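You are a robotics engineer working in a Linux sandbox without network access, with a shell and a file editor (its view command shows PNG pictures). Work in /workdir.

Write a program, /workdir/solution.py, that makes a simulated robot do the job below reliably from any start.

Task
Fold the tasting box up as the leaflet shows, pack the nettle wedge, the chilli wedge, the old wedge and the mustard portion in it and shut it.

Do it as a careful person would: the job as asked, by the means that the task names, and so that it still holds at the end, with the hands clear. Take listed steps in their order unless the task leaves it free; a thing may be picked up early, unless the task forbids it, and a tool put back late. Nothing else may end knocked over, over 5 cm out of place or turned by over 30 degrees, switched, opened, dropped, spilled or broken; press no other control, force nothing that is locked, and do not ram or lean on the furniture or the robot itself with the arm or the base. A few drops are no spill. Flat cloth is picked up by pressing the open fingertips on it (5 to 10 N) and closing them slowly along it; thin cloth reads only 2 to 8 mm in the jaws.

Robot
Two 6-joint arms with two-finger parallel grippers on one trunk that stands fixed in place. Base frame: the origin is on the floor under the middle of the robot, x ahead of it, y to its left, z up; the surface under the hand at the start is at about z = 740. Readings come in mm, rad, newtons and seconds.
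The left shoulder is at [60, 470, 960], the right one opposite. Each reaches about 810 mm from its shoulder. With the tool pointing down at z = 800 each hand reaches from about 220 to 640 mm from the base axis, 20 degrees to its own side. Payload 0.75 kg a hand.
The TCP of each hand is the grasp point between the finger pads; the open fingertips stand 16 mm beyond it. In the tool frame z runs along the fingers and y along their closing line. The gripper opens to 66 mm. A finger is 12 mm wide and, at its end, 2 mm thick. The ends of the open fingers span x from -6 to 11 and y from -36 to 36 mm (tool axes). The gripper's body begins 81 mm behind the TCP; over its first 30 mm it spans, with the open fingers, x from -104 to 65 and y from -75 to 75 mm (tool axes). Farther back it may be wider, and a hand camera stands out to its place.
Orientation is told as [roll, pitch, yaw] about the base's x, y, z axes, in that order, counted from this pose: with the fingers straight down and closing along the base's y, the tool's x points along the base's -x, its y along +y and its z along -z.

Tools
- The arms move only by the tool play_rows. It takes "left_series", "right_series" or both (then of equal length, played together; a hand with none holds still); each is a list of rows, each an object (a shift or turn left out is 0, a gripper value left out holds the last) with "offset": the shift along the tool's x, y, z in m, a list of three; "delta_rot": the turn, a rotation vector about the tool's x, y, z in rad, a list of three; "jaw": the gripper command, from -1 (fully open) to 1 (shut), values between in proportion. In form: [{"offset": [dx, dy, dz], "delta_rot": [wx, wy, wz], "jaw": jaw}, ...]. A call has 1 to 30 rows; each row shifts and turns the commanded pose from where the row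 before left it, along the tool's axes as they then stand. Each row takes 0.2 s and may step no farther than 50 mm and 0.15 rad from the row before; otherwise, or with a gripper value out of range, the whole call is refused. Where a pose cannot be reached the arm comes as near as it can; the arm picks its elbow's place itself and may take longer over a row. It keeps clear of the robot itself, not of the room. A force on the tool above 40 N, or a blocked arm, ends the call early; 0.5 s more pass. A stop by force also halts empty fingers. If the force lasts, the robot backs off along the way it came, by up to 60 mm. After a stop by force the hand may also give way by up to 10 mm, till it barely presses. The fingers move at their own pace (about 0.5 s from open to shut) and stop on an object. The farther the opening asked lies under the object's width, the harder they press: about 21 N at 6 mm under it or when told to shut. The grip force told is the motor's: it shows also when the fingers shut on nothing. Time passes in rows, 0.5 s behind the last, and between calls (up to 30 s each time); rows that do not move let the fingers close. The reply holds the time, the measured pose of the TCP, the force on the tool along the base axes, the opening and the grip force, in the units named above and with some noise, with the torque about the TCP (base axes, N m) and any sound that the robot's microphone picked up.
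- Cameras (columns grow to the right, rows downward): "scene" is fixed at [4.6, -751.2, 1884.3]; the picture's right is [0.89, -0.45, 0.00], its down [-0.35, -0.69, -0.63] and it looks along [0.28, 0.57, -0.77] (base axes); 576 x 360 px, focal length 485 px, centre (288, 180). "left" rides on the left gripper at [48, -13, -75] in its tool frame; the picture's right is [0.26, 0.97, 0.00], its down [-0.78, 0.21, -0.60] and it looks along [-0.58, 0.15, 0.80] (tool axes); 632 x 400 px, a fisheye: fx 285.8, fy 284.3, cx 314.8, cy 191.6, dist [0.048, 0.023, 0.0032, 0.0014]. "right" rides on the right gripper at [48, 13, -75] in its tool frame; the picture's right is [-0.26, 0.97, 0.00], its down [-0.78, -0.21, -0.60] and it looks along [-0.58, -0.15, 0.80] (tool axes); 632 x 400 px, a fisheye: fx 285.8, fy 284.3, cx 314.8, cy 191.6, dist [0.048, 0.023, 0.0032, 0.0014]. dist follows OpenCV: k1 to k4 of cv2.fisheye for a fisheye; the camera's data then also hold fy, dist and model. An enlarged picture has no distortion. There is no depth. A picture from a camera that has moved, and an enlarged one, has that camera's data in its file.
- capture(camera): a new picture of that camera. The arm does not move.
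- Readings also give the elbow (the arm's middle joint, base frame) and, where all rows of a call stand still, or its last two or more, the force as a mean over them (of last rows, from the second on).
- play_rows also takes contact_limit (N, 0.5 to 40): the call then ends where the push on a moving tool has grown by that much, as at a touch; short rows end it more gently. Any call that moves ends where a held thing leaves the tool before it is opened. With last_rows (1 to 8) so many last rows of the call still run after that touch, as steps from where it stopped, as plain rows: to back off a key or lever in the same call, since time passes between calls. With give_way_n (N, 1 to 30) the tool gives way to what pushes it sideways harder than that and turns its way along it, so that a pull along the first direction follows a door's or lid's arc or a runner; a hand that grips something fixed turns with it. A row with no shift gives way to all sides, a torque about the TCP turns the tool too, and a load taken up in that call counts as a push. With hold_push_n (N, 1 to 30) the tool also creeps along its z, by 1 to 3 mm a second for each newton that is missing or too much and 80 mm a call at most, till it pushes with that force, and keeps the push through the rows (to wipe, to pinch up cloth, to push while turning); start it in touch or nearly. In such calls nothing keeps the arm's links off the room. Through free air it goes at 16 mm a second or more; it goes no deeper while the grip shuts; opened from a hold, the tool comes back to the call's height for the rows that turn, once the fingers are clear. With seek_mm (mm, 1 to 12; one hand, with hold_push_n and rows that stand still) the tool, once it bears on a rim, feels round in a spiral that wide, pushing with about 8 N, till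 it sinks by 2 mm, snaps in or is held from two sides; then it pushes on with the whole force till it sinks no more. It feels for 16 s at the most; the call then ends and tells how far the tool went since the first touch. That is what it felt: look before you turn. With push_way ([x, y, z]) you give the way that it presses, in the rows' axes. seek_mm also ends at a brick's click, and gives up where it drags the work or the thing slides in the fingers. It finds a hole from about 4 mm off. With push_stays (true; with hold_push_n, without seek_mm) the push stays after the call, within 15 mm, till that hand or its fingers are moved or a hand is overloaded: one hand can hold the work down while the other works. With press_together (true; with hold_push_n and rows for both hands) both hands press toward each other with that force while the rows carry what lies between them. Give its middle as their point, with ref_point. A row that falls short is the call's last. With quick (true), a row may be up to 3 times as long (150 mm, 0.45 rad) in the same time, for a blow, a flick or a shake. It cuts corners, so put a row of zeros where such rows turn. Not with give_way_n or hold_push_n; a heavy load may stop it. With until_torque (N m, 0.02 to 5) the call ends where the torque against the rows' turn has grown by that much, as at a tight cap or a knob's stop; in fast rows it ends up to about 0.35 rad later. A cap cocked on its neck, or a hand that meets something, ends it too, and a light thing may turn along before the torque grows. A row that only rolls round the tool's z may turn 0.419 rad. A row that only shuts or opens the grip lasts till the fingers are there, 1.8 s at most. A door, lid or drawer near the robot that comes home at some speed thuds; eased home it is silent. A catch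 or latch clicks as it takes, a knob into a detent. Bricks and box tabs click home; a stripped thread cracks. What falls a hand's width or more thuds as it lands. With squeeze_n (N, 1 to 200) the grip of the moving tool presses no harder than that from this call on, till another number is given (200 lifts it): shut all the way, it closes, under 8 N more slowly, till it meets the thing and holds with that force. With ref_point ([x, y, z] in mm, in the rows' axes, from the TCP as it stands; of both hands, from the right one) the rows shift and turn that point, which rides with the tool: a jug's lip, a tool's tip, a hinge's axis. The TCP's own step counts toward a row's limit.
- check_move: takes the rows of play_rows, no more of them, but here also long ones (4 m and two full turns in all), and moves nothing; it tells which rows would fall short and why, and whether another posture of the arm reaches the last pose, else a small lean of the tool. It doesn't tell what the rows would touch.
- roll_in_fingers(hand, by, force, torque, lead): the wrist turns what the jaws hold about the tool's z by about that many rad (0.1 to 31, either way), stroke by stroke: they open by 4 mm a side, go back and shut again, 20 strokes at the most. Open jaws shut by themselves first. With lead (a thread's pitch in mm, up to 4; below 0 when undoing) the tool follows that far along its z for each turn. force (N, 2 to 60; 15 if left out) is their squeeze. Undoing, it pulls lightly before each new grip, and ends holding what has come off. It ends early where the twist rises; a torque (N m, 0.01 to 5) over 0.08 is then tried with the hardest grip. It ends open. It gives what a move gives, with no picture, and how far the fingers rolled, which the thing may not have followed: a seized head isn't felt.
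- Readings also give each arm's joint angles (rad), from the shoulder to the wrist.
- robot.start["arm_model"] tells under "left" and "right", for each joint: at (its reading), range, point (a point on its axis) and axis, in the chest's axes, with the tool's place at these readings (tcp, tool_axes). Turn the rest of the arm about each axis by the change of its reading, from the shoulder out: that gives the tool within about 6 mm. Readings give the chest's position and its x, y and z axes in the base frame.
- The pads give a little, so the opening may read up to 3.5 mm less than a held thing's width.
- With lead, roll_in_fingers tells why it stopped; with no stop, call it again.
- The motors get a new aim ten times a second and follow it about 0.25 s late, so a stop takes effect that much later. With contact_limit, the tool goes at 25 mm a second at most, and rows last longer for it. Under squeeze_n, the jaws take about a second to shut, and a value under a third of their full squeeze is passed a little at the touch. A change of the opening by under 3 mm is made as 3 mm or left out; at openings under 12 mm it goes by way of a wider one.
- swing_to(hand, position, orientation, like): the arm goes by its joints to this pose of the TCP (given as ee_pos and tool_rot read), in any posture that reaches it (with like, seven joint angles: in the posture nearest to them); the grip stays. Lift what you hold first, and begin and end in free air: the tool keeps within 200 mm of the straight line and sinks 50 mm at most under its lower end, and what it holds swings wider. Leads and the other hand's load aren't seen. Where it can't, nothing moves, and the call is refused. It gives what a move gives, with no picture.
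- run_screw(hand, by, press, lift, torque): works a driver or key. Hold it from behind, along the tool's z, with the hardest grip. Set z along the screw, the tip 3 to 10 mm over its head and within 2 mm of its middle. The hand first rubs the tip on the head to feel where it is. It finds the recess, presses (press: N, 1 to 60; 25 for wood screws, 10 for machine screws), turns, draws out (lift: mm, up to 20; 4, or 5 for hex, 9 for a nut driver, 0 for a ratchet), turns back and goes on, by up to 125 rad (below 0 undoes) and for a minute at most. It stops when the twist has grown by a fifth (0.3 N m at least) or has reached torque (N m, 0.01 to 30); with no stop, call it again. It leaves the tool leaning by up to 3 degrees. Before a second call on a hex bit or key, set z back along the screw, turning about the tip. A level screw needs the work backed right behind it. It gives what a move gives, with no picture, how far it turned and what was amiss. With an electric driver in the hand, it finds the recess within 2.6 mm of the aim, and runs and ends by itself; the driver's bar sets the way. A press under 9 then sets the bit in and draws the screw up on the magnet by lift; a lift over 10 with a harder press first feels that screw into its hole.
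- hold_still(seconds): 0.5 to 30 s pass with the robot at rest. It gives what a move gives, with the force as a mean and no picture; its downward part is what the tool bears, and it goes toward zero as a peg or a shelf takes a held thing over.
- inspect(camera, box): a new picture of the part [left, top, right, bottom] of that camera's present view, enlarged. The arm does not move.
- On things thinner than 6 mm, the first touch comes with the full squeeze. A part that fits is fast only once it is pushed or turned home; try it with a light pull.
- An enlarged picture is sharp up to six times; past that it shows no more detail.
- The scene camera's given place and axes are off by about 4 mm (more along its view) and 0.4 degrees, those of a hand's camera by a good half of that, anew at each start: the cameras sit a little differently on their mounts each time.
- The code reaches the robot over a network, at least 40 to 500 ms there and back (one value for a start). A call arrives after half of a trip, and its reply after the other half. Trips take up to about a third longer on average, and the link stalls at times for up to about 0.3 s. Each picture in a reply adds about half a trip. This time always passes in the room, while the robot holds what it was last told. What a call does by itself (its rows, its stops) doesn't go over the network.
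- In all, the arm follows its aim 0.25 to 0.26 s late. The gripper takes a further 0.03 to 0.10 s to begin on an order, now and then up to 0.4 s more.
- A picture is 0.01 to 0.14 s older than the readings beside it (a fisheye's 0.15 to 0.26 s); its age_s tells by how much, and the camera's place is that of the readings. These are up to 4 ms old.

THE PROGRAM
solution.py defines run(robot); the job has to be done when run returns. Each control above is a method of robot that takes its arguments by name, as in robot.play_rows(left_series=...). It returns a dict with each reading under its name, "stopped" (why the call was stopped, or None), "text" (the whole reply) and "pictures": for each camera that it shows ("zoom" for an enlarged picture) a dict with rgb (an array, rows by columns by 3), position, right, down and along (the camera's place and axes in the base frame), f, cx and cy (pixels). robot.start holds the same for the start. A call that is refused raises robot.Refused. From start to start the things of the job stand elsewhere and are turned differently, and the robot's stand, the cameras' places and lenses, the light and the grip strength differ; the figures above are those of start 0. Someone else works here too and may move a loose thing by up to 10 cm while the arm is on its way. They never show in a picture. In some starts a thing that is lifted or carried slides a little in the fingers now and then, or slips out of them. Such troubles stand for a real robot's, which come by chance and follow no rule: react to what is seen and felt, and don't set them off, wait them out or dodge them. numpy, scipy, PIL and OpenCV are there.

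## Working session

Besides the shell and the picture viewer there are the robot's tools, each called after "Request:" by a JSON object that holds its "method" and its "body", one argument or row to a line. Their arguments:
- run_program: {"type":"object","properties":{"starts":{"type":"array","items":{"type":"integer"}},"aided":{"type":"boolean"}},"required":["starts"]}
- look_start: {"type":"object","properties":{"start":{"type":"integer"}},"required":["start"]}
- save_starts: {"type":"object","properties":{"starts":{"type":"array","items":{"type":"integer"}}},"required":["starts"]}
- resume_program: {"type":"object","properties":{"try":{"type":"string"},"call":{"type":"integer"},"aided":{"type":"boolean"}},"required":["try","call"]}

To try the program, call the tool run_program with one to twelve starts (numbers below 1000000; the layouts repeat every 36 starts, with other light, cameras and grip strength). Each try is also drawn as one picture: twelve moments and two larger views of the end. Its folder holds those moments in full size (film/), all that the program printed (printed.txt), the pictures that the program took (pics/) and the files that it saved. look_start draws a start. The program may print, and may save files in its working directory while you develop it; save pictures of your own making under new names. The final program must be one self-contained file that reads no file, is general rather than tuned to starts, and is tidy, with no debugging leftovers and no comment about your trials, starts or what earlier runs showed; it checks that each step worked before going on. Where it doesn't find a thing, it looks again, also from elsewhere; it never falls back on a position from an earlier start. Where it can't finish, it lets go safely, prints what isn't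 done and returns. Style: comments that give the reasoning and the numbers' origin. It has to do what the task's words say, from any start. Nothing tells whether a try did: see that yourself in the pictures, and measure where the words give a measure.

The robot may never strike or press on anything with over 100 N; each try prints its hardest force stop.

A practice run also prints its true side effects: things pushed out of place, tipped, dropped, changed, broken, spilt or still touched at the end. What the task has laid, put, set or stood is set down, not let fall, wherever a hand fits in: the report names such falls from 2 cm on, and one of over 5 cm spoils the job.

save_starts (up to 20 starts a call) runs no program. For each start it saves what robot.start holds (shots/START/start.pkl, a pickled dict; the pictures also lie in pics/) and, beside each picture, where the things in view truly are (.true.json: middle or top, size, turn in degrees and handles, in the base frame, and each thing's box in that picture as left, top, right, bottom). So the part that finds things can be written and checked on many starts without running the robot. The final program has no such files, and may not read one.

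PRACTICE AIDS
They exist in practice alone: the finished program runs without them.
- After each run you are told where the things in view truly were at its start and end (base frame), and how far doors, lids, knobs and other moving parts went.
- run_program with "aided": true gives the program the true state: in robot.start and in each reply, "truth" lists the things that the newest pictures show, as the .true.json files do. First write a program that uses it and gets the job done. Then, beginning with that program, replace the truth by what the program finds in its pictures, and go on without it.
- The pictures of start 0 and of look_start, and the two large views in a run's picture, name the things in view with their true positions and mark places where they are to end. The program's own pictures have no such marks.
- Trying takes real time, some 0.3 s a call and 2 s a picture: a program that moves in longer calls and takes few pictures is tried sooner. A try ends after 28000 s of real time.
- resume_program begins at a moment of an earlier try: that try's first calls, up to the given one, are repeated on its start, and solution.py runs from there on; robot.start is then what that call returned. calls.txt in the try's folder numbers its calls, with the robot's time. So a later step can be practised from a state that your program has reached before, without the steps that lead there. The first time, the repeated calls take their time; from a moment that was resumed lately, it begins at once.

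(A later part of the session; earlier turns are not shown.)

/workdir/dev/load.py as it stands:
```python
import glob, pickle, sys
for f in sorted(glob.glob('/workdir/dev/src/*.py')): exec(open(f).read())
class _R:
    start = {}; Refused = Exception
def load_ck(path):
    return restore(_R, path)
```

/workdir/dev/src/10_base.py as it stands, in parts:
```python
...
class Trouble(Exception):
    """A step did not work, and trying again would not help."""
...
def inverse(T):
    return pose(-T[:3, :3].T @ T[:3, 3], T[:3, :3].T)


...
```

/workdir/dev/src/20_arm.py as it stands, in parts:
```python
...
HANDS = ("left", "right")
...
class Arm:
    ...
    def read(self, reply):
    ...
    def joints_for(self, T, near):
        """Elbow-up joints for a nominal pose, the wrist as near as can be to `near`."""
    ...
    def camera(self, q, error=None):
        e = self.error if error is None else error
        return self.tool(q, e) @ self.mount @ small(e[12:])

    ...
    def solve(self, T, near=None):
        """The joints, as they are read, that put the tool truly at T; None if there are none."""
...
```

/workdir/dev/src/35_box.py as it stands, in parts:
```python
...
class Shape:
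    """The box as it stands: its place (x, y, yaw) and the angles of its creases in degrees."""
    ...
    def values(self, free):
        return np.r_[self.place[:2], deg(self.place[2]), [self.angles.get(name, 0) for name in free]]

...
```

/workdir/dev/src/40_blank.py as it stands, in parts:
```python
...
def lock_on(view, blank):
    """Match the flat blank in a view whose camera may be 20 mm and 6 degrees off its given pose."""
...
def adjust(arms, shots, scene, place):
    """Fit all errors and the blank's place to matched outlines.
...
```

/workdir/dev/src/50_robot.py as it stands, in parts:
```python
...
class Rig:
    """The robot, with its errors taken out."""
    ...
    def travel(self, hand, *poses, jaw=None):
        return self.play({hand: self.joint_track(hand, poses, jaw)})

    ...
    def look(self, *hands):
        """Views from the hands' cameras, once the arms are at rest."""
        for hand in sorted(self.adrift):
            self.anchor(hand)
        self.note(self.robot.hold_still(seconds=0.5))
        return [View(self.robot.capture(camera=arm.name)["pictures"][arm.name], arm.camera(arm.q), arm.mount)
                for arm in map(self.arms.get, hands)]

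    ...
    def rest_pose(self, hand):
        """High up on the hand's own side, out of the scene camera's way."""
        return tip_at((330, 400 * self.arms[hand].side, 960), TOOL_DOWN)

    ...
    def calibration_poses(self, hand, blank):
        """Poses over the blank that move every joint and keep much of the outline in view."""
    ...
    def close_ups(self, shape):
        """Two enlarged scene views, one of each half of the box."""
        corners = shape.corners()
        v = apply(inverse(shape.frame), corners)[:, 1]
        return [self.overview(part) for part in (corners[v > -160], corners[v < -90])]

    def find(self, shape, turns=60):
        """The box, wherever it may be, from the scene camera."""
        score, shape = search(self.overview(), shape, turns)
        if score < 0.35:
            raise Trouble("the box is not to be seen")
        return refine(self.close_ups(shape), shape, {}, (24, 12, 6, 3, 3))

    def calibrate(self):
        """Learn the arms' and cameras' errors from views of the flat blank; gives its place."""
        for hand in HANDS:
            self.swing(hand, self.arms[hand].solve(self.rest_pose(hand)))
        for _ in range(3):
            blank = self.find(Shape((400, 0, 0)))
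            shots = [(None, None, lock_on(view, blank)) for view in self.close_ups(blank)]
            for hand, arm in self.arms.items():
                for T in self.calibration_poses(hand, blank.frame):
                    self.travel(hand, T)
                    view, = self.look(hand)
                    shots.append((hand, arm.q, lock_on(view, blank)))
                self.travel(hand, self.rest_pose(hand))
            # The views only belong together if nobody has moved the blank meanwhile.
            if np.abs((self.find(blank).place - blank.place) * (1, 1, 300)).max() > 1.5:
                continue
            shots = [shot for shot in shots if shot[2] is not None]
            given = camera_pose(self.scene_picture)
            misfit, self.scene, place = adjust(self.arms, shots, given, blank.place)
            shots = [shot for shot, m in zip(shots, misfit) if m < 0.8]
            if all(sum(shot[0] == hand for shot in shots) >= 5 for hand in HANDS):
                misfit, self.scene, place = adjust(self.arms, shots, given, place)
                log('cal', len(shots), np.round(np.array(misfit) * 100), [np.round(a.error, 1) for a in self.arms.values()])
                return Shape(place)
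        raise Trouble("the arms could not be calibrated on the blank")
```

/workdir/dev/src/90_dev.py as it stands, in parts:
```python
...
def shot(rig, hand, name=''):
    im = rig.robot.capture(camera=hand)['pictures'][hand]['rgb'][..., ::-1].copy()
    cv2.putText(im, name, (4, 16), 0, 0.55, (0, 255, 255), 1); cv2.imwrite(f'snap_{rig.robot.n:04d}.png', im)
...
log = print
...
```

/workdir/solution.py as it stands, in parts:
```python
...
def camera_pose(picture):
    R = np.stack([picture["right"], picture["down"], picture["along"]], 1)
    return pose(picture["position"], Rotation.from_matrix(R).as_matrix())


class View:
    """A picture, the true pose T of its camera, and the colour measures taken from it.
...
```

View /workdir/runs/094_start77/film.png

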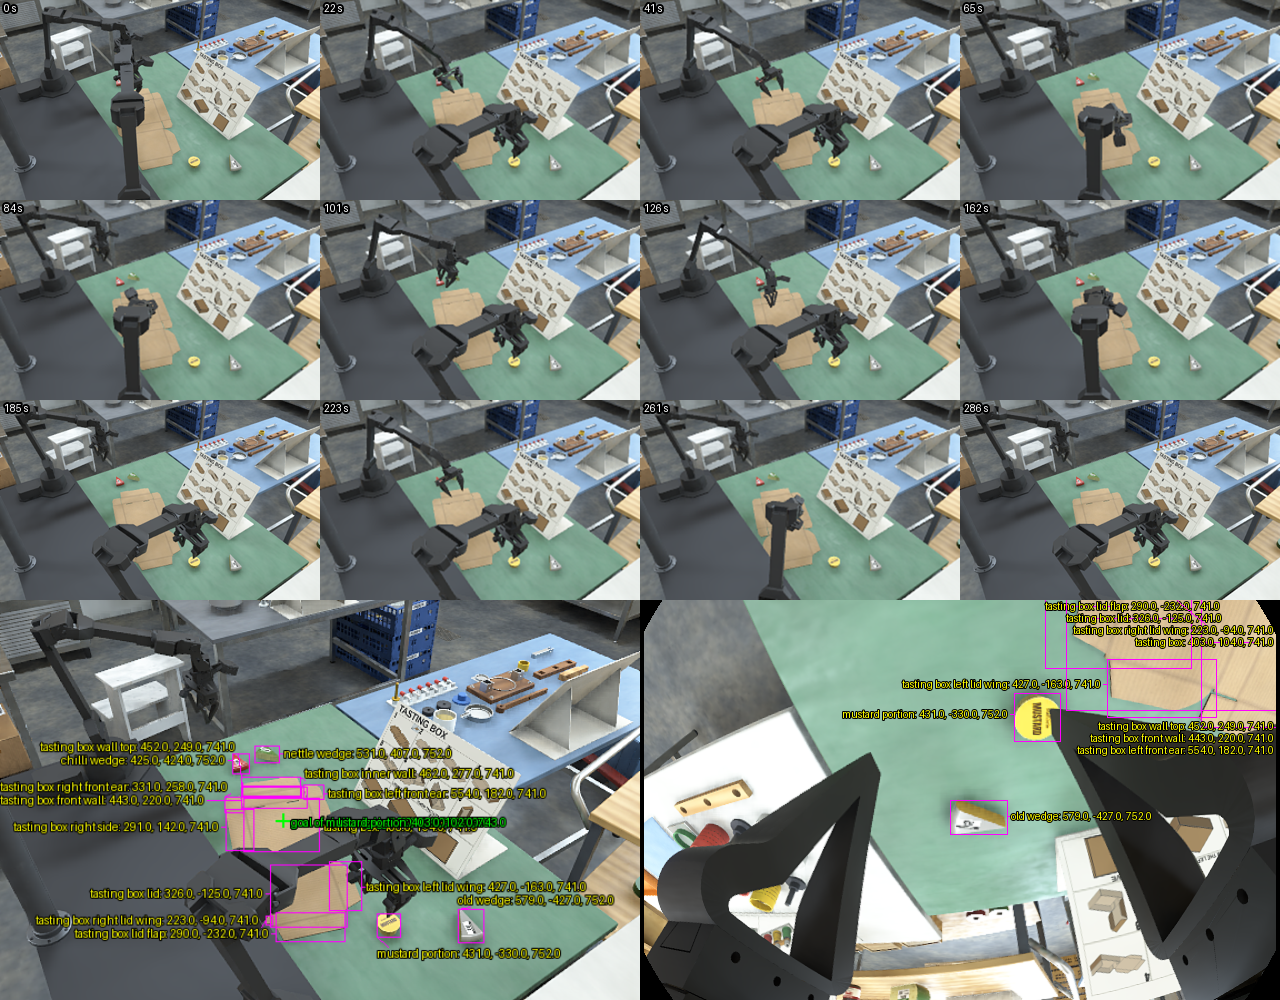

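```bash
cd /workdir; head -70 runs/094_start77/calls.txt | cut -c1-120; ls runs/094_start77/pics/*.png | wc -l; cat runs/094_start77/pics/011_left.json; cat dev/dry.py | head -60
```

```text
1 1.4 s swing_to
2 3.5 s swing_to
3 3.8 s capture
4 4.6 s inspect
5 5.0 s inspect
6 5.6 s inspect
7 6.0 s inspect
8 9.0 s play_rows
9 10.3 s hold_still
10 10.6 s capture
11 13.2 s play_rows
12 14.5 s hold_still
13 14.8 s capture
14 17.6 s play_rows
15 18.9 s hold_still
16 19.1 s capture
17 21.6 s play_rows
18 22.8 s hold_still
19 23.1 s capture
20 26.1 s play_rows
21 27.3 s hold_still
22 27.6 s capture
23 30.5 s play_rows
24 31.8 s hold_still
25 32.0 s capture
26 35.2 s play_rows
27 36.5 s hold_still
28 36.7 s capture
29 39.9 s play_rows
30 41.2 s hold_still
31 41.4 s capture
32 45.2 s play_rows
33 46.5 s hold_still
34 46.8 s capture
35 49.7 s play_rows
36 52.5 s play_rows
37 53.7 s hold_still
38 54.0 s capture
39 56.6 s play_rows
40 57.8 s hold_still
41 58.0 s capture
42 60.7 s play_rows
43 62.0 s hold_still
44 62.2 s capture
45 64.9 s play_rows
46 66.1 s hold_still
47 66.5 s capture
48 69.4 s play_rows
49 70.7 s hold_still
50 70.9 s capture
51 73.7 s play_rows
52 75.0 s hold_still
53 75.2 s capture
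54 78.5 s play_rows
55 79.7 s hold_still
56 80.0 s capture
57 83.2 s play_rows
58 84.5 s hold_still
59 84.8 s capture
60 88.4 s play_rows
61 89.7 s hold_still
62 90.1 s capture
63 93.2 s play_rows
64 93.4 s capture
65 94.2 s inspect
66 94.7 s inspect
67 95.2 s capture
68 96.0 s inspect
69 96.4 s inspect
70 97.0 s inspect
82
{"position": [316.5, 141.0, 1029.7], "right": [-0.242, 0.9681, 0.0655], "down": [0.9051, 0.2009, 0.3746], "along": [0.3495, 0.1499, -0.9249], "f": 285.8, "cx": 314.8, "cy": 191.6, "fy": 284.3, "dist": [0.048, 0.023, 0.0032, 0.0014], "model": "fisheye", "age_s": 0.198}"""python3 dev/dry.py dev/exp/eN.py : runs the experiment's motions without the robot"""
import sys
exec(open('/workdir/dev/load.py').read())
LIM = {}
def _dry(self, tracks, **o):
    for h, t in tracks.items():
        a = self.arms[h]
        for s in t:
            r = a.row(*s)
            if np.linalg.norm(r['offset']) > 0.05 or np.linalg.norm(r['delta_rot']) > 0.15: print('ROW TOO LONG call', self.robot.n + 1, h, (np.array(r['offset']) * 1000).round(), (np.array(r['delta_rot']) * 1000).round())
            lo, hi = LIM.get(h, (s[0], s[0])); LIM[h] = (np.minimum(lo, s[0]), np.maximum(hi, s[0]))
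        a.q = a.aim; a.width = a.width if a.jaw is None else max(a.jaw, 50 if a.jaw == 0 and getattr(self, 'wide0', 1) else 0)
    self.robot.n += 1; self.time = getattr(self, 'time', 0) + 0.7 + 0.2 * max(map(len, tracks.values()))
    return {'text': '', 'stopped': None}
_play = _dry
Rig.note = lambda s, r: r
Tap.hold_still = lambda s, **k: {}
dev_note = snap = shot = checkpoint = lambda *a, **k: None
AFTER = []
def _see(self, **ranges):
    self.withdraw()
    for k, (lo, hi) in ranges.items():
        k = k.replace('_', ' '); self.shape.angles[k] = -20 if 'ear' in k and lo < -30 and hi < 50 else 18 if hi < 60 else 88
    self.rig.devB, self.rig.devang = self.shape.frame, self.shape.angles
Folder.see = _see
def fresh(place=(400, 60, 0), angles={}):
    rig = Rig.__new__(Rig); st_ = pickle.load(open('/workdir/shots/33/start.pkl', 'rb')); _R.start = st_; Rig.__init__(rig, Tap(_R))
    for h in HANDS: a = rig.arms[h]; a.q = a.solve(rig.rest_pose(h)); a.restart(a.nominal(a.q), a.q)
    f = Folder(rig, Shape(place, angles)); rig.devB, rig.devang = f.shape.frame, f.shape.angles; return f
_solve = Arm.solve
def solve(self, T, near=None):
    q = _solve(self, T, near)
    if q is None:
        q2 = self.joints_for(T, near); print('   no solution', self.name, np.round(T[:3, 3]), None if q2 is None else np.round(deg(q2)))
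    return q
Arm.solve = solve
exec(open(sys.argv[1]).read())
try:
    if len(sys.argv) > 2: exec(sys.argv[2])
    else: run(_R)
finally:
    for h, (lo, hi) in LIM.items(): print(h, np.round(deg(lo)), np.round(deg(hi)))
```

```bash
cd /workdir; cat dev/load.py; ls runs/094_start77/pics/*.png | xargs -n1 basename | tr '\n' ' '; cat runs/094_start77/pics/000_scene.json; echo; cat runs/094_start77/pics/004_zoom.json; for d in runs/09[24]_start*; do echo $d $(grep -m1 '^cal' $d/log.txt | cut -c1-130); done
```

```text
import glob, pickle, sys
for f in sorted(glob.glob('/workdir/dev/src/*.py')): exec(open(f).read())
class _R:
    start = {}; Refused = Exception
def load_ck(path):
    return restore(_R, path)
000_left.png 000_right.png 000_scene.png 003_scene.png 004_zoom.png 005_zoom.png 006_zoom.png 007_zoom.png 011_left.png 015_left.png 018_left.png 022_left.png 026_left.png 029_left.png 033_left.png 037_left.png 041_left.png 046_right.png 050_right.png 053_right.png 057_right.png 061_right.png 064_right.png 068_right.png 072_right.png 076_right.png 078_scene.png 079_zoom.png 080_zoom.png 081_scene.png 082_zoom.png 083_zoom.png 084_zoom.png 085_zoom.png 089_left.png 092_left.png 096_left.png 099_left.png 103_left.png 106_left.png 110_left.png 113_left.png 117_left.png 122_right.png 125_right.png 129_right.png 132_right.png 136_right.png 139_right.png 143_right.png 146_right.png 150_right.png 152_scene.png 153_zoom.png 154_zoom.png 155_scene.png 156_zoom.png 157_zoom.png 158_zoom.png 159_zoom.png 162_left.png 166_left.png 169_left.png 172_left.png 176_left.png 179_left.png 182_left.png 186_left.png 189_left.png 194_right.png 197_right.png 200_right.png 204_right.png 207_right.png 210_right.png 214_right.png 217_right.png 220_right.png 223_scene.png 224_zoom.png 225_zoom.png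 231_scene.png {"position": [-121.5, -894.8, 1764.5], "right": [0.8377, -0.5461, 0.0], "down": [-0.3525, -0.5408, -0.7638], "along": [0.4171, 0.6398, -0.6455], "f": 494.5, "cx": 288.0, "cy": 180.0, "age_s": 0.091}
{"position": [-121.5, -894.8, 1764.5], "right": [0.8377, -0.5461, 0.0], "down": [-0.3525, -0.5408, -0.7638], "along": [0.4171, 0.6398, -0.6455], "f": 1648.5, "cx": 393.0, "cy": 106.7, "age_s": 0.096}runs/092_start48 cal 20 [31. 21. 26. 22. 25. 23. 21. 19. 18. 14. 19. 24. 20. 31. 18. 14. 21. 32. 22. 24.] [array([-0.6, -0.2, -0.1, 3.5, 1.9, 0.
runs/092_start56 cal 20 [24. 17. 19. 15. 23. 18. 23. 14. 17. 14. 19. 17. 22. 18. 13. 43. 27. 19. 17. 21.] [array([ 0.4, -0.2, 0.7, -1.7, -0.9, 3.
runs/092_start58 cal 20 [18. 18. 16. 16. 20. 11. 13. 20. 20. 13. 19. 21. 17. 20. 12. 13. 20. 15. 9. 24.] [array([ 0.1, -0.1, 0.1, -0.4, -2.6, 1.
runs/092_start63 cal 20 [27. 21. 19. 25. 22. 20. 34. 19. 22. 23. 23. 30. 18. 20. 14. 24. 35. 19. 11. 20.] [array([ 1.1, -0.2, 0.1, -4.8, 0.9, -2.
runs/092_start64 cal 20 [17. 17. 22. 26. 20. 21. 27. 13. 21. 13. 18. 23. 29. 22. 23. 18. 19. 14. 22. 26.] [array([-0.5, 0.6, 0. , 2.2, 0.6, 3.
runs/092_start65 cal 20 [17. 16. 17. 20. 16. 24. 30. 14. 22. 17. 18. 22. 35. 26. 11. 10. 28. 16. 18. 22.] [array([-0.3, -0.3, 0.5, 1.6, -2.1, -6.
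runs/092_start66 cal 20 [25. 16. 23. 19. 18. 17. 25. 25. 15. 16. 20. 15. 14. 18. 17. 15. 14. 27. 12. 20.] [array([-0.5, -0.1, -0.4, 1.4, -3.8, 0.
runs/092_start67 cal 20 [12. 25. 17. 34. 53. 25. 18. 14. 32. 11. 21. 24. 26. 21. 19. 26. 16. 21. 19. 21.] [array([ 0.8, 0.1, 0.6, -2.4, 0.3, -1.
runs/092_start68 cal 20 [16. 11. 33. 27. 44. 29. 15. 23. 15. 16. 30. 21. 31. 17. 26. 35. 19. 13. 25. 30.] [array([ 0.6, -0.2, -0.1, -1.8, 1.4, -1.
runs/092_start69 cal 20 [35. 21. 22. 30. 27. 29. 25. 20. 13. 16. 19. 17. 25. 23. 14. 16. 15. 25. 15. 23.] [array([ 0.8, -0.1, 0.3, -2.6, 0.3, 1.
runs/092_start70 cal 20 [20. 12. 17. 31. 52. 33. 20. 16. 15. 10. 14. 24. 32. 27. 27. 26. 31. 15. 42. 41.] [array([-0.9, 0.1, -0.4, 1.1, -2.1, 0.
runs/092_start71 cal 20 [16. 14. 21. 30. 15. 17. 17. 18. 14. 15. 18. 14. 20. 15. 29. 23. 15. 27. 18. 24.] [array([-0.2, 0.4, -0.2, 1.4, 2.1, -2.
runs/094_start53 cal 20 [ 7. 12. 30. 23. 32. 24. 33. 10. 15. 19. 23. 20. 24. 24. 30. 16. 15. 22. 14. 25.] [array([ 0.7, 0.1, 0. , -2. , 0.3, -2.
runs/094_start63 cal 20 [27. 21. 17. 33. 28. 12. 24. 22. 25. 17. 23. 26. 14. 14. 18. 14. 22. 25. 12. 16.] [array([ 1.1, 0.1, -0.2, -4.8, 1. , -2.
runs/094_start64 cal 20 [18. 17. 24. 23. 29. 26. 25. 20. 18. 13. 19. 15. 15. 23. 13. 11. 19. 25. 16. 30.] [array([-0.4, 0.3, 0.2, 2.3, 0.6, 3.
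runs/094_start67 cal 20 [12. 25. 16. 26. 46. 24. 23. 15. 26. 14. 29. 22. 21. 29. 19. 20. 16. 19. 18. 18.] [array([ 0.7, 0.1, 0.6, -2.4, 0.3, -1.
runs/094_start68 cal 20 [16. 11. 16. 22. 29. 31. 28. 17. 11. 13. 23. 24. 30. 30. 22. 15. 23. 17. 20. 23.] [array([ 0.6, 0. , -0.1, -1.8, 1.3, -1.
runs/094_start72 cal 20 [23. 18. 18. 28. 39. 19. 22. 21. 17. 16. 15. 14. 17. 15. 19. 11. 25. 13. 14. 16.] [array([-0.1, 0.2, 0. , 0.6, 0.1, -0.
runs/094_start73 cal 18 [22. 9. 20. 32. 25. 30. 29. 14. 15. 17. 19. 23. 36. 16. 17. 24. 10. 14.] [array([ 0.5, -0.1, 0.4, -2.3, -0.3, -0.3, 0.5,
runs/094_start74 cal 20 [12. 12. 13. 22. 13. 31. 40. 16. 19. 11. 30. 20. 15. 28. 14. 15. 21. 22. 14. 16.] [array([ 0.1, -0.2, 0.1, -1.8, -2.7, 0.
runs/094_start75 cal 20 [13. 14. 19. 20. 19. 23. 29. 11. 24. 16. 24. 23. 21. 17. 13. 15. 17. 18. 17. 20.] [array([-0.1, 0.2, -0.1, 0.8, 1.5, -0.
runs/094_start76 cal 20 [20. 19. 23. 22. 21. 19. 23. 13. 16. 9. 18. 31. 21. 25. 22. 19. 17. 17. 18. 23.] [array([-0.1, 0.1, 0.3, -0.7, -0.8, -2.
runs/094_start77
runs/094_start78 cal 20 [15. 15. 20. 25. 23. 33. 25. 21. 25. 20. 22. 12. 29. 19. 31. 15. 21. 25. 19. 14.] [array([ 1. , 0. , -0.3, -4.5, -1.4, 1.
```

Request:
{"method": "save_starts", "body": {
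  "starts": [77]
}}

```text
shots/77: start.pkl, pics/000_scene.true.json, pics/000_right.true.json, pics/000_left.true.json
```

```bash
cd /workdir; cat > dev/cal77.py <<'EOF'
exec(open('/workdir/dev/load.py').read())
import json
from PIL import Image
D = sys.argv[1]; S = sys.argv[2]
files = sorted(glob.glob(f'/workdir/runs/{D}/pics/*.png'))[3:]
def pic(f):
    p = json.load(open(f[:-3] + 'json')); p['rgb'] = np.array(Image.open(f).convert('RGB')); return p
st_ = pickle.load(open(f'/workdir/shots/{S}/start.pkl', 'rb'))
class Rb:
    start = st_; Refused = Exception; i = 0
    def nxt(s):
        s.i += 1; return pic(files[s.i - 1])
    def capture(s, camera): return {'pictures': {camera: s.nxt()}}
    def inspect(s, **k): return {'pictures': {'zoom': s.nxt()}}
rb = Rb(); rig = Rig(rb)
for rnd in range(3):
    blank = rig.find(Shape((400, 0, 0))); print('blank', blank.values([]), blank.support)
    shots = [(None, None, lock_on(v, blank)) for v in rig.close_ups(blank)]
    for hand, arm in rig.arms.items():
        for T in rig.calibration_poses(hand, blank.frame):
            p = rb.nxt(); q = arm.joints_for(camera_pose(p) @ inverse(arm.mount), arm.solve(T))
            v = View(p, arm.camera(q), arm.mount); shots.append((hand, q, lock_on(v, blank)))
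    print([None if s[2] is None else len(s[2].px) for s in shots])
    b2 = rig.find(blank); print('again', b2.values([]), b2.support, (b2.place - blank.place) * (1, 1, 300))
    shots = [s for s in shots if s[2] is not None]
    misfit, scene, place = adjust(rig.arms, shots, camera_pose(rig.scene_picture), blank.place); print(np.round(np.array(misfit) * 100), place, [np.round(a.error, 1) for a in rig.arms.values()])
    for a in rig.arms.values(): a.error = np.zeros(18)
EOF
time python3 dev/cal77.py 094_start77 77
```

```text
blank [394.4  84.4 -19.2] 94
[147, 88, 117, 131, 128, 160, 112, 117, 106, 143, 187, 174, 171, 109, 126, 134, 202, 140, 191, 163]
again [397.5  92.3 -18.9] 118 [3.  7.9 1.7]
[23. 19. 27. 28. 18. 23. 21. 22. 12. 12. 21. 14. 27. 16. 21. 19. 15. 20. 22. 18.] [405.6 104.6  -0.3] [array([-0.2, -0.5, -0. ,  1.2,  0.6, -1.1,  3. , -0.5, -0.7,  0.1,  0.5, -0. ,  1.1,  1.8,  2.4, -0.1,  0. ,  0. ]), array([ 0.3, -0.2,  0.3, -0.6, -3. , -1. , -5. ,  1.4, -2.6, -0.2, -0. ,  0.1, -0.9,  0.2, -0.2, -0.1, -0.1, -0. ])]
blank [395.   85.8 -19.2] 72
[146, 88, 117, 131, 131, 159, 113, 118, 106, 145, 185, 178, 170, 109, 126, 134, 204, 151, 189, 165]
again [397.5  92.3 -18.9] 118 [2.5 6.5 1.6]
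[25. 20. 21. 22. 22. 21. 27. 14. 12. 11. 17. 13. 24. 22. 20. 19. 21. 23. 26. 14.] [405.7 104.6  -0.3] [array([-0.2, -0.4, -0. ,  1.1,  0.6, -1.1,  3. , -0.5, -0.9,  0.1,  0.5, -0. ,  1. ,  1.9,  2.3, -0.1,  0. , -0. ]), array([ 0.3, -0.1,  0.3, -0.6, -3. , -1. , -5.2,  1.4, -2.3, -0.1, -0.1,  0.1, -0.8,  0.1,  0. , -0.1, -0.1, -0. ])]
blank [395.1  86.3 -19.2] 75
[146, 89, 120, 131, 129, 158, 112, 119, 106, 145, 182, 180, 172, 109, 126, 134, 206, 151, 190, 161]
again [397.4  92.3 -18.9] 115 [2.3 6.  1.5]
[21. 18. 15. 21. 16. 18. 29. 15. 16. 14. 18. 14. 24. 28. 21. 14. 16. 21. 25. 19.] [405.6 104.6  -0.3] [array([-0.2, -0.6, -0. ,  1.2,  0.6, -1.1,  3. , -0.8, -0.8,  0.2,  0.6, -0. ,  1.3,  1.7,  2.6, -0.1,  0. , -0. ]), array([ 0.3, -0.2,  0.3, -0.6, -3. , -1. , -5. ,  1.5, -2.3, -0.2, -0.1,  0.1, -0.9,  0. , -0.2, -0.1, -0. , -0. ])]
real	0m16.621s
user	0m18.841s
sys	0m0.499s
```

Request:
{"method": "save_starts", "body": {
  "starts": [48,53,56,58,63,64,65,66,67,68,69,70,71,72,73,74,75,76,78]
}}

```text
shots/48: start.pkl, pics/000_scene.true.json, pics/000_right.true.json, pics/000_left.true.json
shots/53: start.pkl, pics/000_scene.true.json, pics/000_right.true.json, pics/000_left.true.json
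shots/56: start.pkl, pics/000_scene.true.json, pics/000_right.true.json, pics/000_left.true.json
shots/58: start.pkl, pics/000_scene.true.json, pics/000_right.true.json, pics/000_left.true.json
shots/63: start.pkl, pics/000_scene.true.json, pics/000_right.true.json, pics/000_left.true.json
shots/64: start.pkl, pics/000_scene.true.json, pics/000_right.true.json, pics/000_left.true.json
shots/65: start.pkl, pics/000_scene.true.json, pics/000_right.true.json, pics/000_left.true.json
shots/66: start.pkl, pics/000_scene.true.json, pics/000_right.true.json, pics/000_left.true.json
shots/67: start.pkl, pics/000_scene.true.json, pics/000_right.true.json, pics/000_left.true.json
shots/68: start.pkl, pics/000_scene.true.json, pics/000_right.true.json, pics/000_left.true.json
shots/69: start.pkl, pics/000_scene.true.json, pics/000_right.true.json, pics/000_left.true.json
shots/70: start.pkl, pics/000_scene.true.json, pics/000_right.true.json, pics/000_left.true.json
shots/71: start.pkl, pics/000_scene.true.json, pics/000_right.true.json, pics/000_left.true.json
shots/72: start.pkl, pics/000_scene.true.json, pics/000_right.true.json, pics/000_left.true.json
shots/73: start.pkl, pics/000_scene.true.json, pics/000_right.true.json, pics/000_left.true.json
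shots/74: start.pkl, pics/000_scene.true.json, pics/000_right.true.json, pics/000_left.true.json
shots/75: start.pkl, pics/000_scene.true.json, pics/000_right.true.json, pics/000_left.true.json
shots/76: start.pkl, pics/000_scene.true.json, pics/000_right.true.json, pics/000_left.true.json
shots/78: start.pkl, pics/000_scene.true.json, pics/000_right.true.json, pics/000_left.true.json
```

```bash
cd /workdir; cat > dev/cal77.py <<'EOF'
exec(open('/workdir/dev/load.py').read())
import json
from PIL import Image
def pic(f):
    p = json.load(open(f[:-3] + 'json')); p['rgb'] = np.array(Image.open(f).convert('RGB')); return p
for D in sys.argv[1:]:
    S = D.split('start')[1]
    files = sorted(glob.glob(f'/workdir/runs/{D}/pics/*.png'), key=lambda f: int(f.split('/')[-1].split('_')[0]))[3:]
    st_ = pickle.load(open(f'/workdir/shots/{S}/start.pkl', 'rb'))
    class Rb:
        start = st_; Refused = Exception; i = 0
        def nxt(s):
            s.i += 1; return pic(files[s.i - 1])
        def capture(s, camera): return {'pictures': {camera: s.nxt()}}
        def inspect(s, **k): return {'pictures': {'zoom': s.nxt()}}
    rb = Rb(); rig = Rig(rb)
    blank = rig.find(Shape((400, 0, 0)))
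    shots = [(None, None, lock_on(v, blank)) for v in rig.close_ups(blank)]
    for hand, arm in rig.arms.items():
        for T in rig.calibration_poses(hand, blank.frame):
            p = rb.nxt(); q = arm.joints_for(camera_pose(p) @ inverse(arm.mount), arm.solve(T))
            v = View(p, arm.camera(q), arm.mount); shots.append((hand, q, lock_on(v, blank)))
    lost = [i for i, s in enumerate(shots) if s[2] is None]
    shots = [s for s in shots if s[2] is not None]
    misfit, rig.scene, place = adjust(rig.arms, shots, camera_pose(rig.scene_picture), blank.place)
    b2 = rig.find(Shape(place))
    print(D, 'sup', blank.support, b2.support, 'lost', lost, 'worst', np.round(max(misfit), 2), 'diff', np.round((b2.place - place) * (1, 1, 300), 2), 'first', np.round((blank.place - place) * (1, 1, 300)), flush=True)
EOF
time python3 dev/cal77.py $(ls runs | grep '^094') $(ls runs | grep -E '^092_start(48|56|58|65|66|69|70|71)')
```

```text
094_start53 sup 103 115 lost [] worst 0.31 diff [-0.1  0.   0.1] first [-1.  4.  1.]
094_start63 sup 201 258 lost [] worst 0.29 diff [-0.   0.1 -0.1] first [ 2.  1. -0.]
094_start64 sup 309 314 lost [] worst 0.27 diff [-0.  -0.1  0.1] first [ 1.  1. -1.]
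094_start67 sup 141 213 lost [] worst 0.4 diff [ 0.  -0.1  0.1] first [ 0. -7. -0.]
094_start68 sup 143 189 lost [] worst 0.33 diff [-0.1  0.  -0. ] first [-2. -6.  1.]
094_start72 sup 153 185 lost [] worst 0.24 diff [-0.2  0.1  0.1] first [-9.  8. -1.]
094_start73 sup 85 135 lost [12, 16, 17] worst 0.28 diff [0. 0. 0.] first [-7. -5.  1.]
094_start74 sup 297 349 lost [] worst 0.27 diff [ 0. -0.  0.] first [ 3. -2.  0.]
094_start75 sup 156 323 lost [] worst 0.25 diff [ 0. -0. -0.] first [ -8. -22.   0.]
094_start76 sup 182 191 lost [] worst 0.3 diff [ 0. -0. -0.] first [ 0.  7. -0.]
094_start77 sup 94 222 lost [] worst 0.28 diff [ 0.1  0.  -0.1] first [-11. -20.  -3.]
094_start78 sup 308 338 lost [] worst 0.31 diff [ 0. -0.  0.] first [-10.   0.   3.]
092_start48 sup 137 306 lost [] worst 0.31 diff [ 0. -0.  0.] first [ 9.  8. -1.]
092_start56 sup 252 291 lost [] worst 0.31 diff [-0.   0.   0.1] first [-9.  3.  2.]
092_start58 sup 265 294 lost [] worst 0.24 diff [ 0. -0. -0.] first [-9.  2. -1.]
092_start65 sup 234 291 lost [] worst 0.3 diff [-0.1 -0.2 -0.2] first [  4. -14.   1.]
092_start66 sup 148 154 lost [] worst 0.29 diff [ 0.  -0.1  0.1] first [2. 3. 2.]
092_start69 sup 193 195 lost [] worst 0.36 diff [ 0.   0.1 -0. ] first [-2. -1. -0.]
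092_start70 sup 195 244 lost [] worst 0.45 diff [-0. -0.  0.] first [6. 6. 1.]
092_start71 sup 208 263 lost [] worst 0.32 diff [ 0.1 -0.1 -0.1] first [ 8.  8. -2.]
real	1m42.458s
user	2m0.297s
sys	0m0.797s
```

```bash
cd /workdir; python3 - <<'EOF'
p='dev/src/50_robot.py'; s=open(p).read()
a=s.index("        for _ in range(3):\n            blank = self.find(Shape((400, 0, 0)))")
new='''        given = camera_pose(self.scene_picture)
        for _ in range(3):
            self.scene = given
            for arm in self.arms.values():
                arm.error = np.zeros(18)
            blank = self.find(Shape((400, 0, 0)))
            shots = [(None, None, lock_on(view, blank)) for view in self.close_ups(blank)]
            for hand, arm in self.arms.items():
                for T in self.calibration_poses(hand, blank.frame):
                    self.travel(hand, T)
                    view, = self.look(hand)
                    shots.append((hand, arm.q, lock_on(view, blank)))
                self.travel(hand, self.rest_pose(hand))
            shots = [shot for shot in shots if shot[2] is not None]
            if not shots:
                continue
            misfit, _, place = adjust(self.arms, shots, given, blank.place)
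            shots = [shot for shot, m in zip(shots, misfit) if m < 0.8]
            if any(sum(shot[0] == hand for shot in shots) < 5 for hand in HANDS):
                continue
            _, self.scene, place = adjust(self.arms, shots, given, place)
            log('cal', len(shots), np.round(np.array(misfit) * 100), [np.round(a.error, 1) for a in self.arms.values()])
            # The views only belong together if nobody has moved the blank meanwhile.
            if np.abs((self.find(Shape(place)).place - place) * (1, 1, 300)).max() < 2:
                return Shape(place)
        raise Trouble("the arms could not be calibrated on the blank")
'''
s=s[:a]+new
open(p,'w').write(s)
EOF
cat dev/src/10_base.py dev/src/35_box.py
```

```text
"""Fold the tasting box, pack it and shut it."""
import re

import cv2
import numpy as np
from scipy.ndimage import map_coordinates
from scipy.spatial.transform import Rotation

TABLE = 740.0            # height of the table top (mm), from the task sheet
UP, NONE = np.array([0.0, 0.0, 1.0]), np.zeros(3)
rad, deg = np.radians, np.degrees


class Trouble(Exception):
    """A step did not work, and trying again would not help."""


class Stopped(Trouble):
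    """The robot ended a move early."""


# ---------------------------------------------------------------------------------------------
# Poses are 4 x 4 matrices in mm.
# ---------------------------------------------------------------------------------------------

def vec(*a):
    return np.array(a, float)


def unit(v):
    v = np.asarray(v, float)
    return v / (np.linalg.norm(v, axis=-1, keepdims=True) + 1e-12)


def turn(w):
    """Rotation matrix of a rotation vector."""
    return cv2.Rodrigues(np.array(w, float))[0]


def turn_of(R):
    return Rotation.from_matrix(R).as_rotvec()


def pose(p=(0, 0, 0), R=None):
    T = np.eye(4)
    T[:3, 3] = p
    if R is not None:
        T[:3, :3] = R
    return T


def inverse(T):
    return pose(-T[:3, :3].T @ T[:3, 3], T[:3, :3].T)


def apply(T, X):
    return np.asarray(X, float) @ T[:3, :3].T + T[:3, 3]


def about(point, w):
    """The turn by the rotation vector w about a point."""
    R = turn(w)
    return pose(point - R @ point, R)


def small(x, point=np.zeros(3)):
    """A correction of x[:3] mm and x[3:] degrees about a point."""
    return pose(x[:3]) @ about(point, rad(x[3:]))


def flat(x, y, yaw):
    """The frame of something that lies on the table."""
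    return pose((x, y, TABLE), turn(UP * yaw))


def between(A, B, s):
    return pose(A[:3, 3] + s * (B[:3, 3] - A[:3, 3]),
                A[:3, :3] @ turn(s * turn_of(A[:3, :3].T @ B[:3, :3])))


def gap(A, B):
    """Distance (mm) and angle (rad) between two poses."""
    return (np.linalg.norm(A[:3, 3] - B[:3, 3]),
            np.linalg.norm(turn_of(A[:3, :3].T @ B[:3, :3])))


# ---------------------------------------------------------------------------------------------
# The box as a set of hinged panels
# ---------------------------------------------------------------------------------------------
# The box frame has its origin on the table under the middle of the box's floor. Its u axis
# points away from the robot and v to the robot's left, where the front wall is. The sizes are
# measured in pictures of the flat blank.

CARD = 2.8               # thickness of the card (mm); it hinges about its middle
U, V = vec(1, 0, 0), vec(0, 1, 0)


def crease(origin, out):
    """The frame of a crease: x points out along its flat panel, y along the crease, z up."""
    return pose(origin, np.stack([out, np.cross(UP, out), UP], 1))


class Panel:
    def __init__(self, parent, at, out, corners):
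        self.parent = parent
        self.crease = crease((*at, 0), out)
        self.corners = np.c_[corners, np.zeros(len(corners))]
        self.length = ((self.corners - self.crease[:3, 3]) @ out).max()
        edges = np.roll(self.corners, -1, 0) - self.corners
        self.outward = unit(np.cross(edges, UP))
        self.outward *= np.sign(self.outward[0] @ (self.corners[0] - self.corners.mean(0)))
        self.bounds = (self.outward * self.corners).sum(1)
        # Points every 5 mm along the edges, in the middle of the card, and the ways out from them.
        rim = [(corner + unit(edge) * s + UP * CARD / 2, out)
               for corner, edge, out in zip(self.corners, edges, self.outward)
               for s in np.arange(4, np.linalg.norm(edge) - 3.9, 5)]
        self.rim, self.rim_out = np.reshape(rim, (-1, 2, 3)).transpose(1, 0, 2)
        grid = np.mgrid[-150:150:3.0, -380:220:3.0, CARD / 2:CARD:CARD].reshape(3, -1).T
        self.face = grid[(grid @ self.outward.T < self.bounds).all(1)]


def strip(*half):
    """An outline that is the same on both sides of the v axis."""
    return list(half) + [(-u, v) for u, v in half[::-1]]


PANELS = {
    "floor": Panel(None, (0, 0), V, strip((91.5, -96.5), (91.5, 96.5))),
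    "front": Panel("floor", (0, 96.5), V, strip((91.5, 96.5), (91.5, 149.6))),
    "top": Panel("front", (0, 149.6), V, strip((89, 149.6), (89, 156.4))),
    "inner": Panel("top", (0, 156.4), V, strip((89, 156.4), (86.5, 209.4))),
    "back": Panel("floor", (0, -96.5), -V, strip((91.5, -149.5), (91.5, -96.5))),
    "lid": Panel("back", (0, -149.5), -V, strip((87, -332.7), (87, -149.5))),
    "flap": Panel("lid", (0, -332.7), -V, strip((70.5, -377.3), (82.5, -332.7))),
}
for where, s in (("near", -1), ("far", 1)):
    PANELS[where + " side"] = Panel("floor", (91.5 * s, 0), U * s, np.multiply(
        [(91.5, -93.2), (145, -93.2), (145, 93.2), (91.5, 93.2)], (s, 1)))
    for end, t in (("front", 1), ("back", -1)):
        PANELS[f"{where} {end} ear"] = Panel(where + " side", (118 * s, 93.2 * t), V * t, np.multiply(
            [(94, 93.2), (143.2, 93.2), (143.2, 133.5), (133, 153.5), (94, 153.5)], (s, t)))
    PANELS[where + " tab"] = Panel("inner", (50 * s, 209.4), V, np.multiply(
        [(34, 209.4), (67, 209.4), (66, 212.4), (35, 212.4)], (s, 1)))
    PANELS[where + " wing"] = Panel("lid", (87 * s, -240), U * s, np.multiply(
        [(87, -326), (132.4, -307.6), (132.4, -203), (122, -184), (112, -170), (100, -158),
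         (87, -154.3)], (s, 1)))


def folded(angles):
    """For each panel, the move from its place in the flat blank to where the angles put it."""
    moves = {None: np.eye(4)}
    for name, panel in PANELS.items():
        hinge = panel.crease[:3, 3] + UP * CARD / 2
        moves[name] = moves[panel.parent] @ about(hinge, -panel.crease[:3, 1] * rad(angles.get(name, 0)))
    return moves


class Shape:
    """The box as it stands: its place (x, y, yaw) and the angles of its creases in degrees."""

    def __init__(self, place, angles=()):
        self.place, self.angles = np.array(place, float), dict(angles)
        self.frame = flat(*place)

    def moves(self):
        return {name: self.frame @ move for name, move in folded(self.angles).items() if name}

    def values(self, free):
        return np.r_[self.place[:2], deg(self.place[2]), [self.angles.get(name, 0) for name in free]]

    def with_values(self, free, x):
        return Shape((x[0], x[1], rad(x[2])), {**self.angles, **dict(zip(free, x[3:]))})

    def local(self, place):
        """A place on the table (x, y, yaw) in the box frame."""
        return np.r_[apply(inverse(self.frame), (*place[:2], TABLE))[:2], place[2] - self.place[2]]

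    def on_table(self, place):
        return np.r_[apply(self.frame, (*place[:2], 0))[:2], place[2] + self.place[2]]

    def corners(self):
        return np.vstack([apply(move, PANELS[name].corners) for name, move in self.moves().items()])
```

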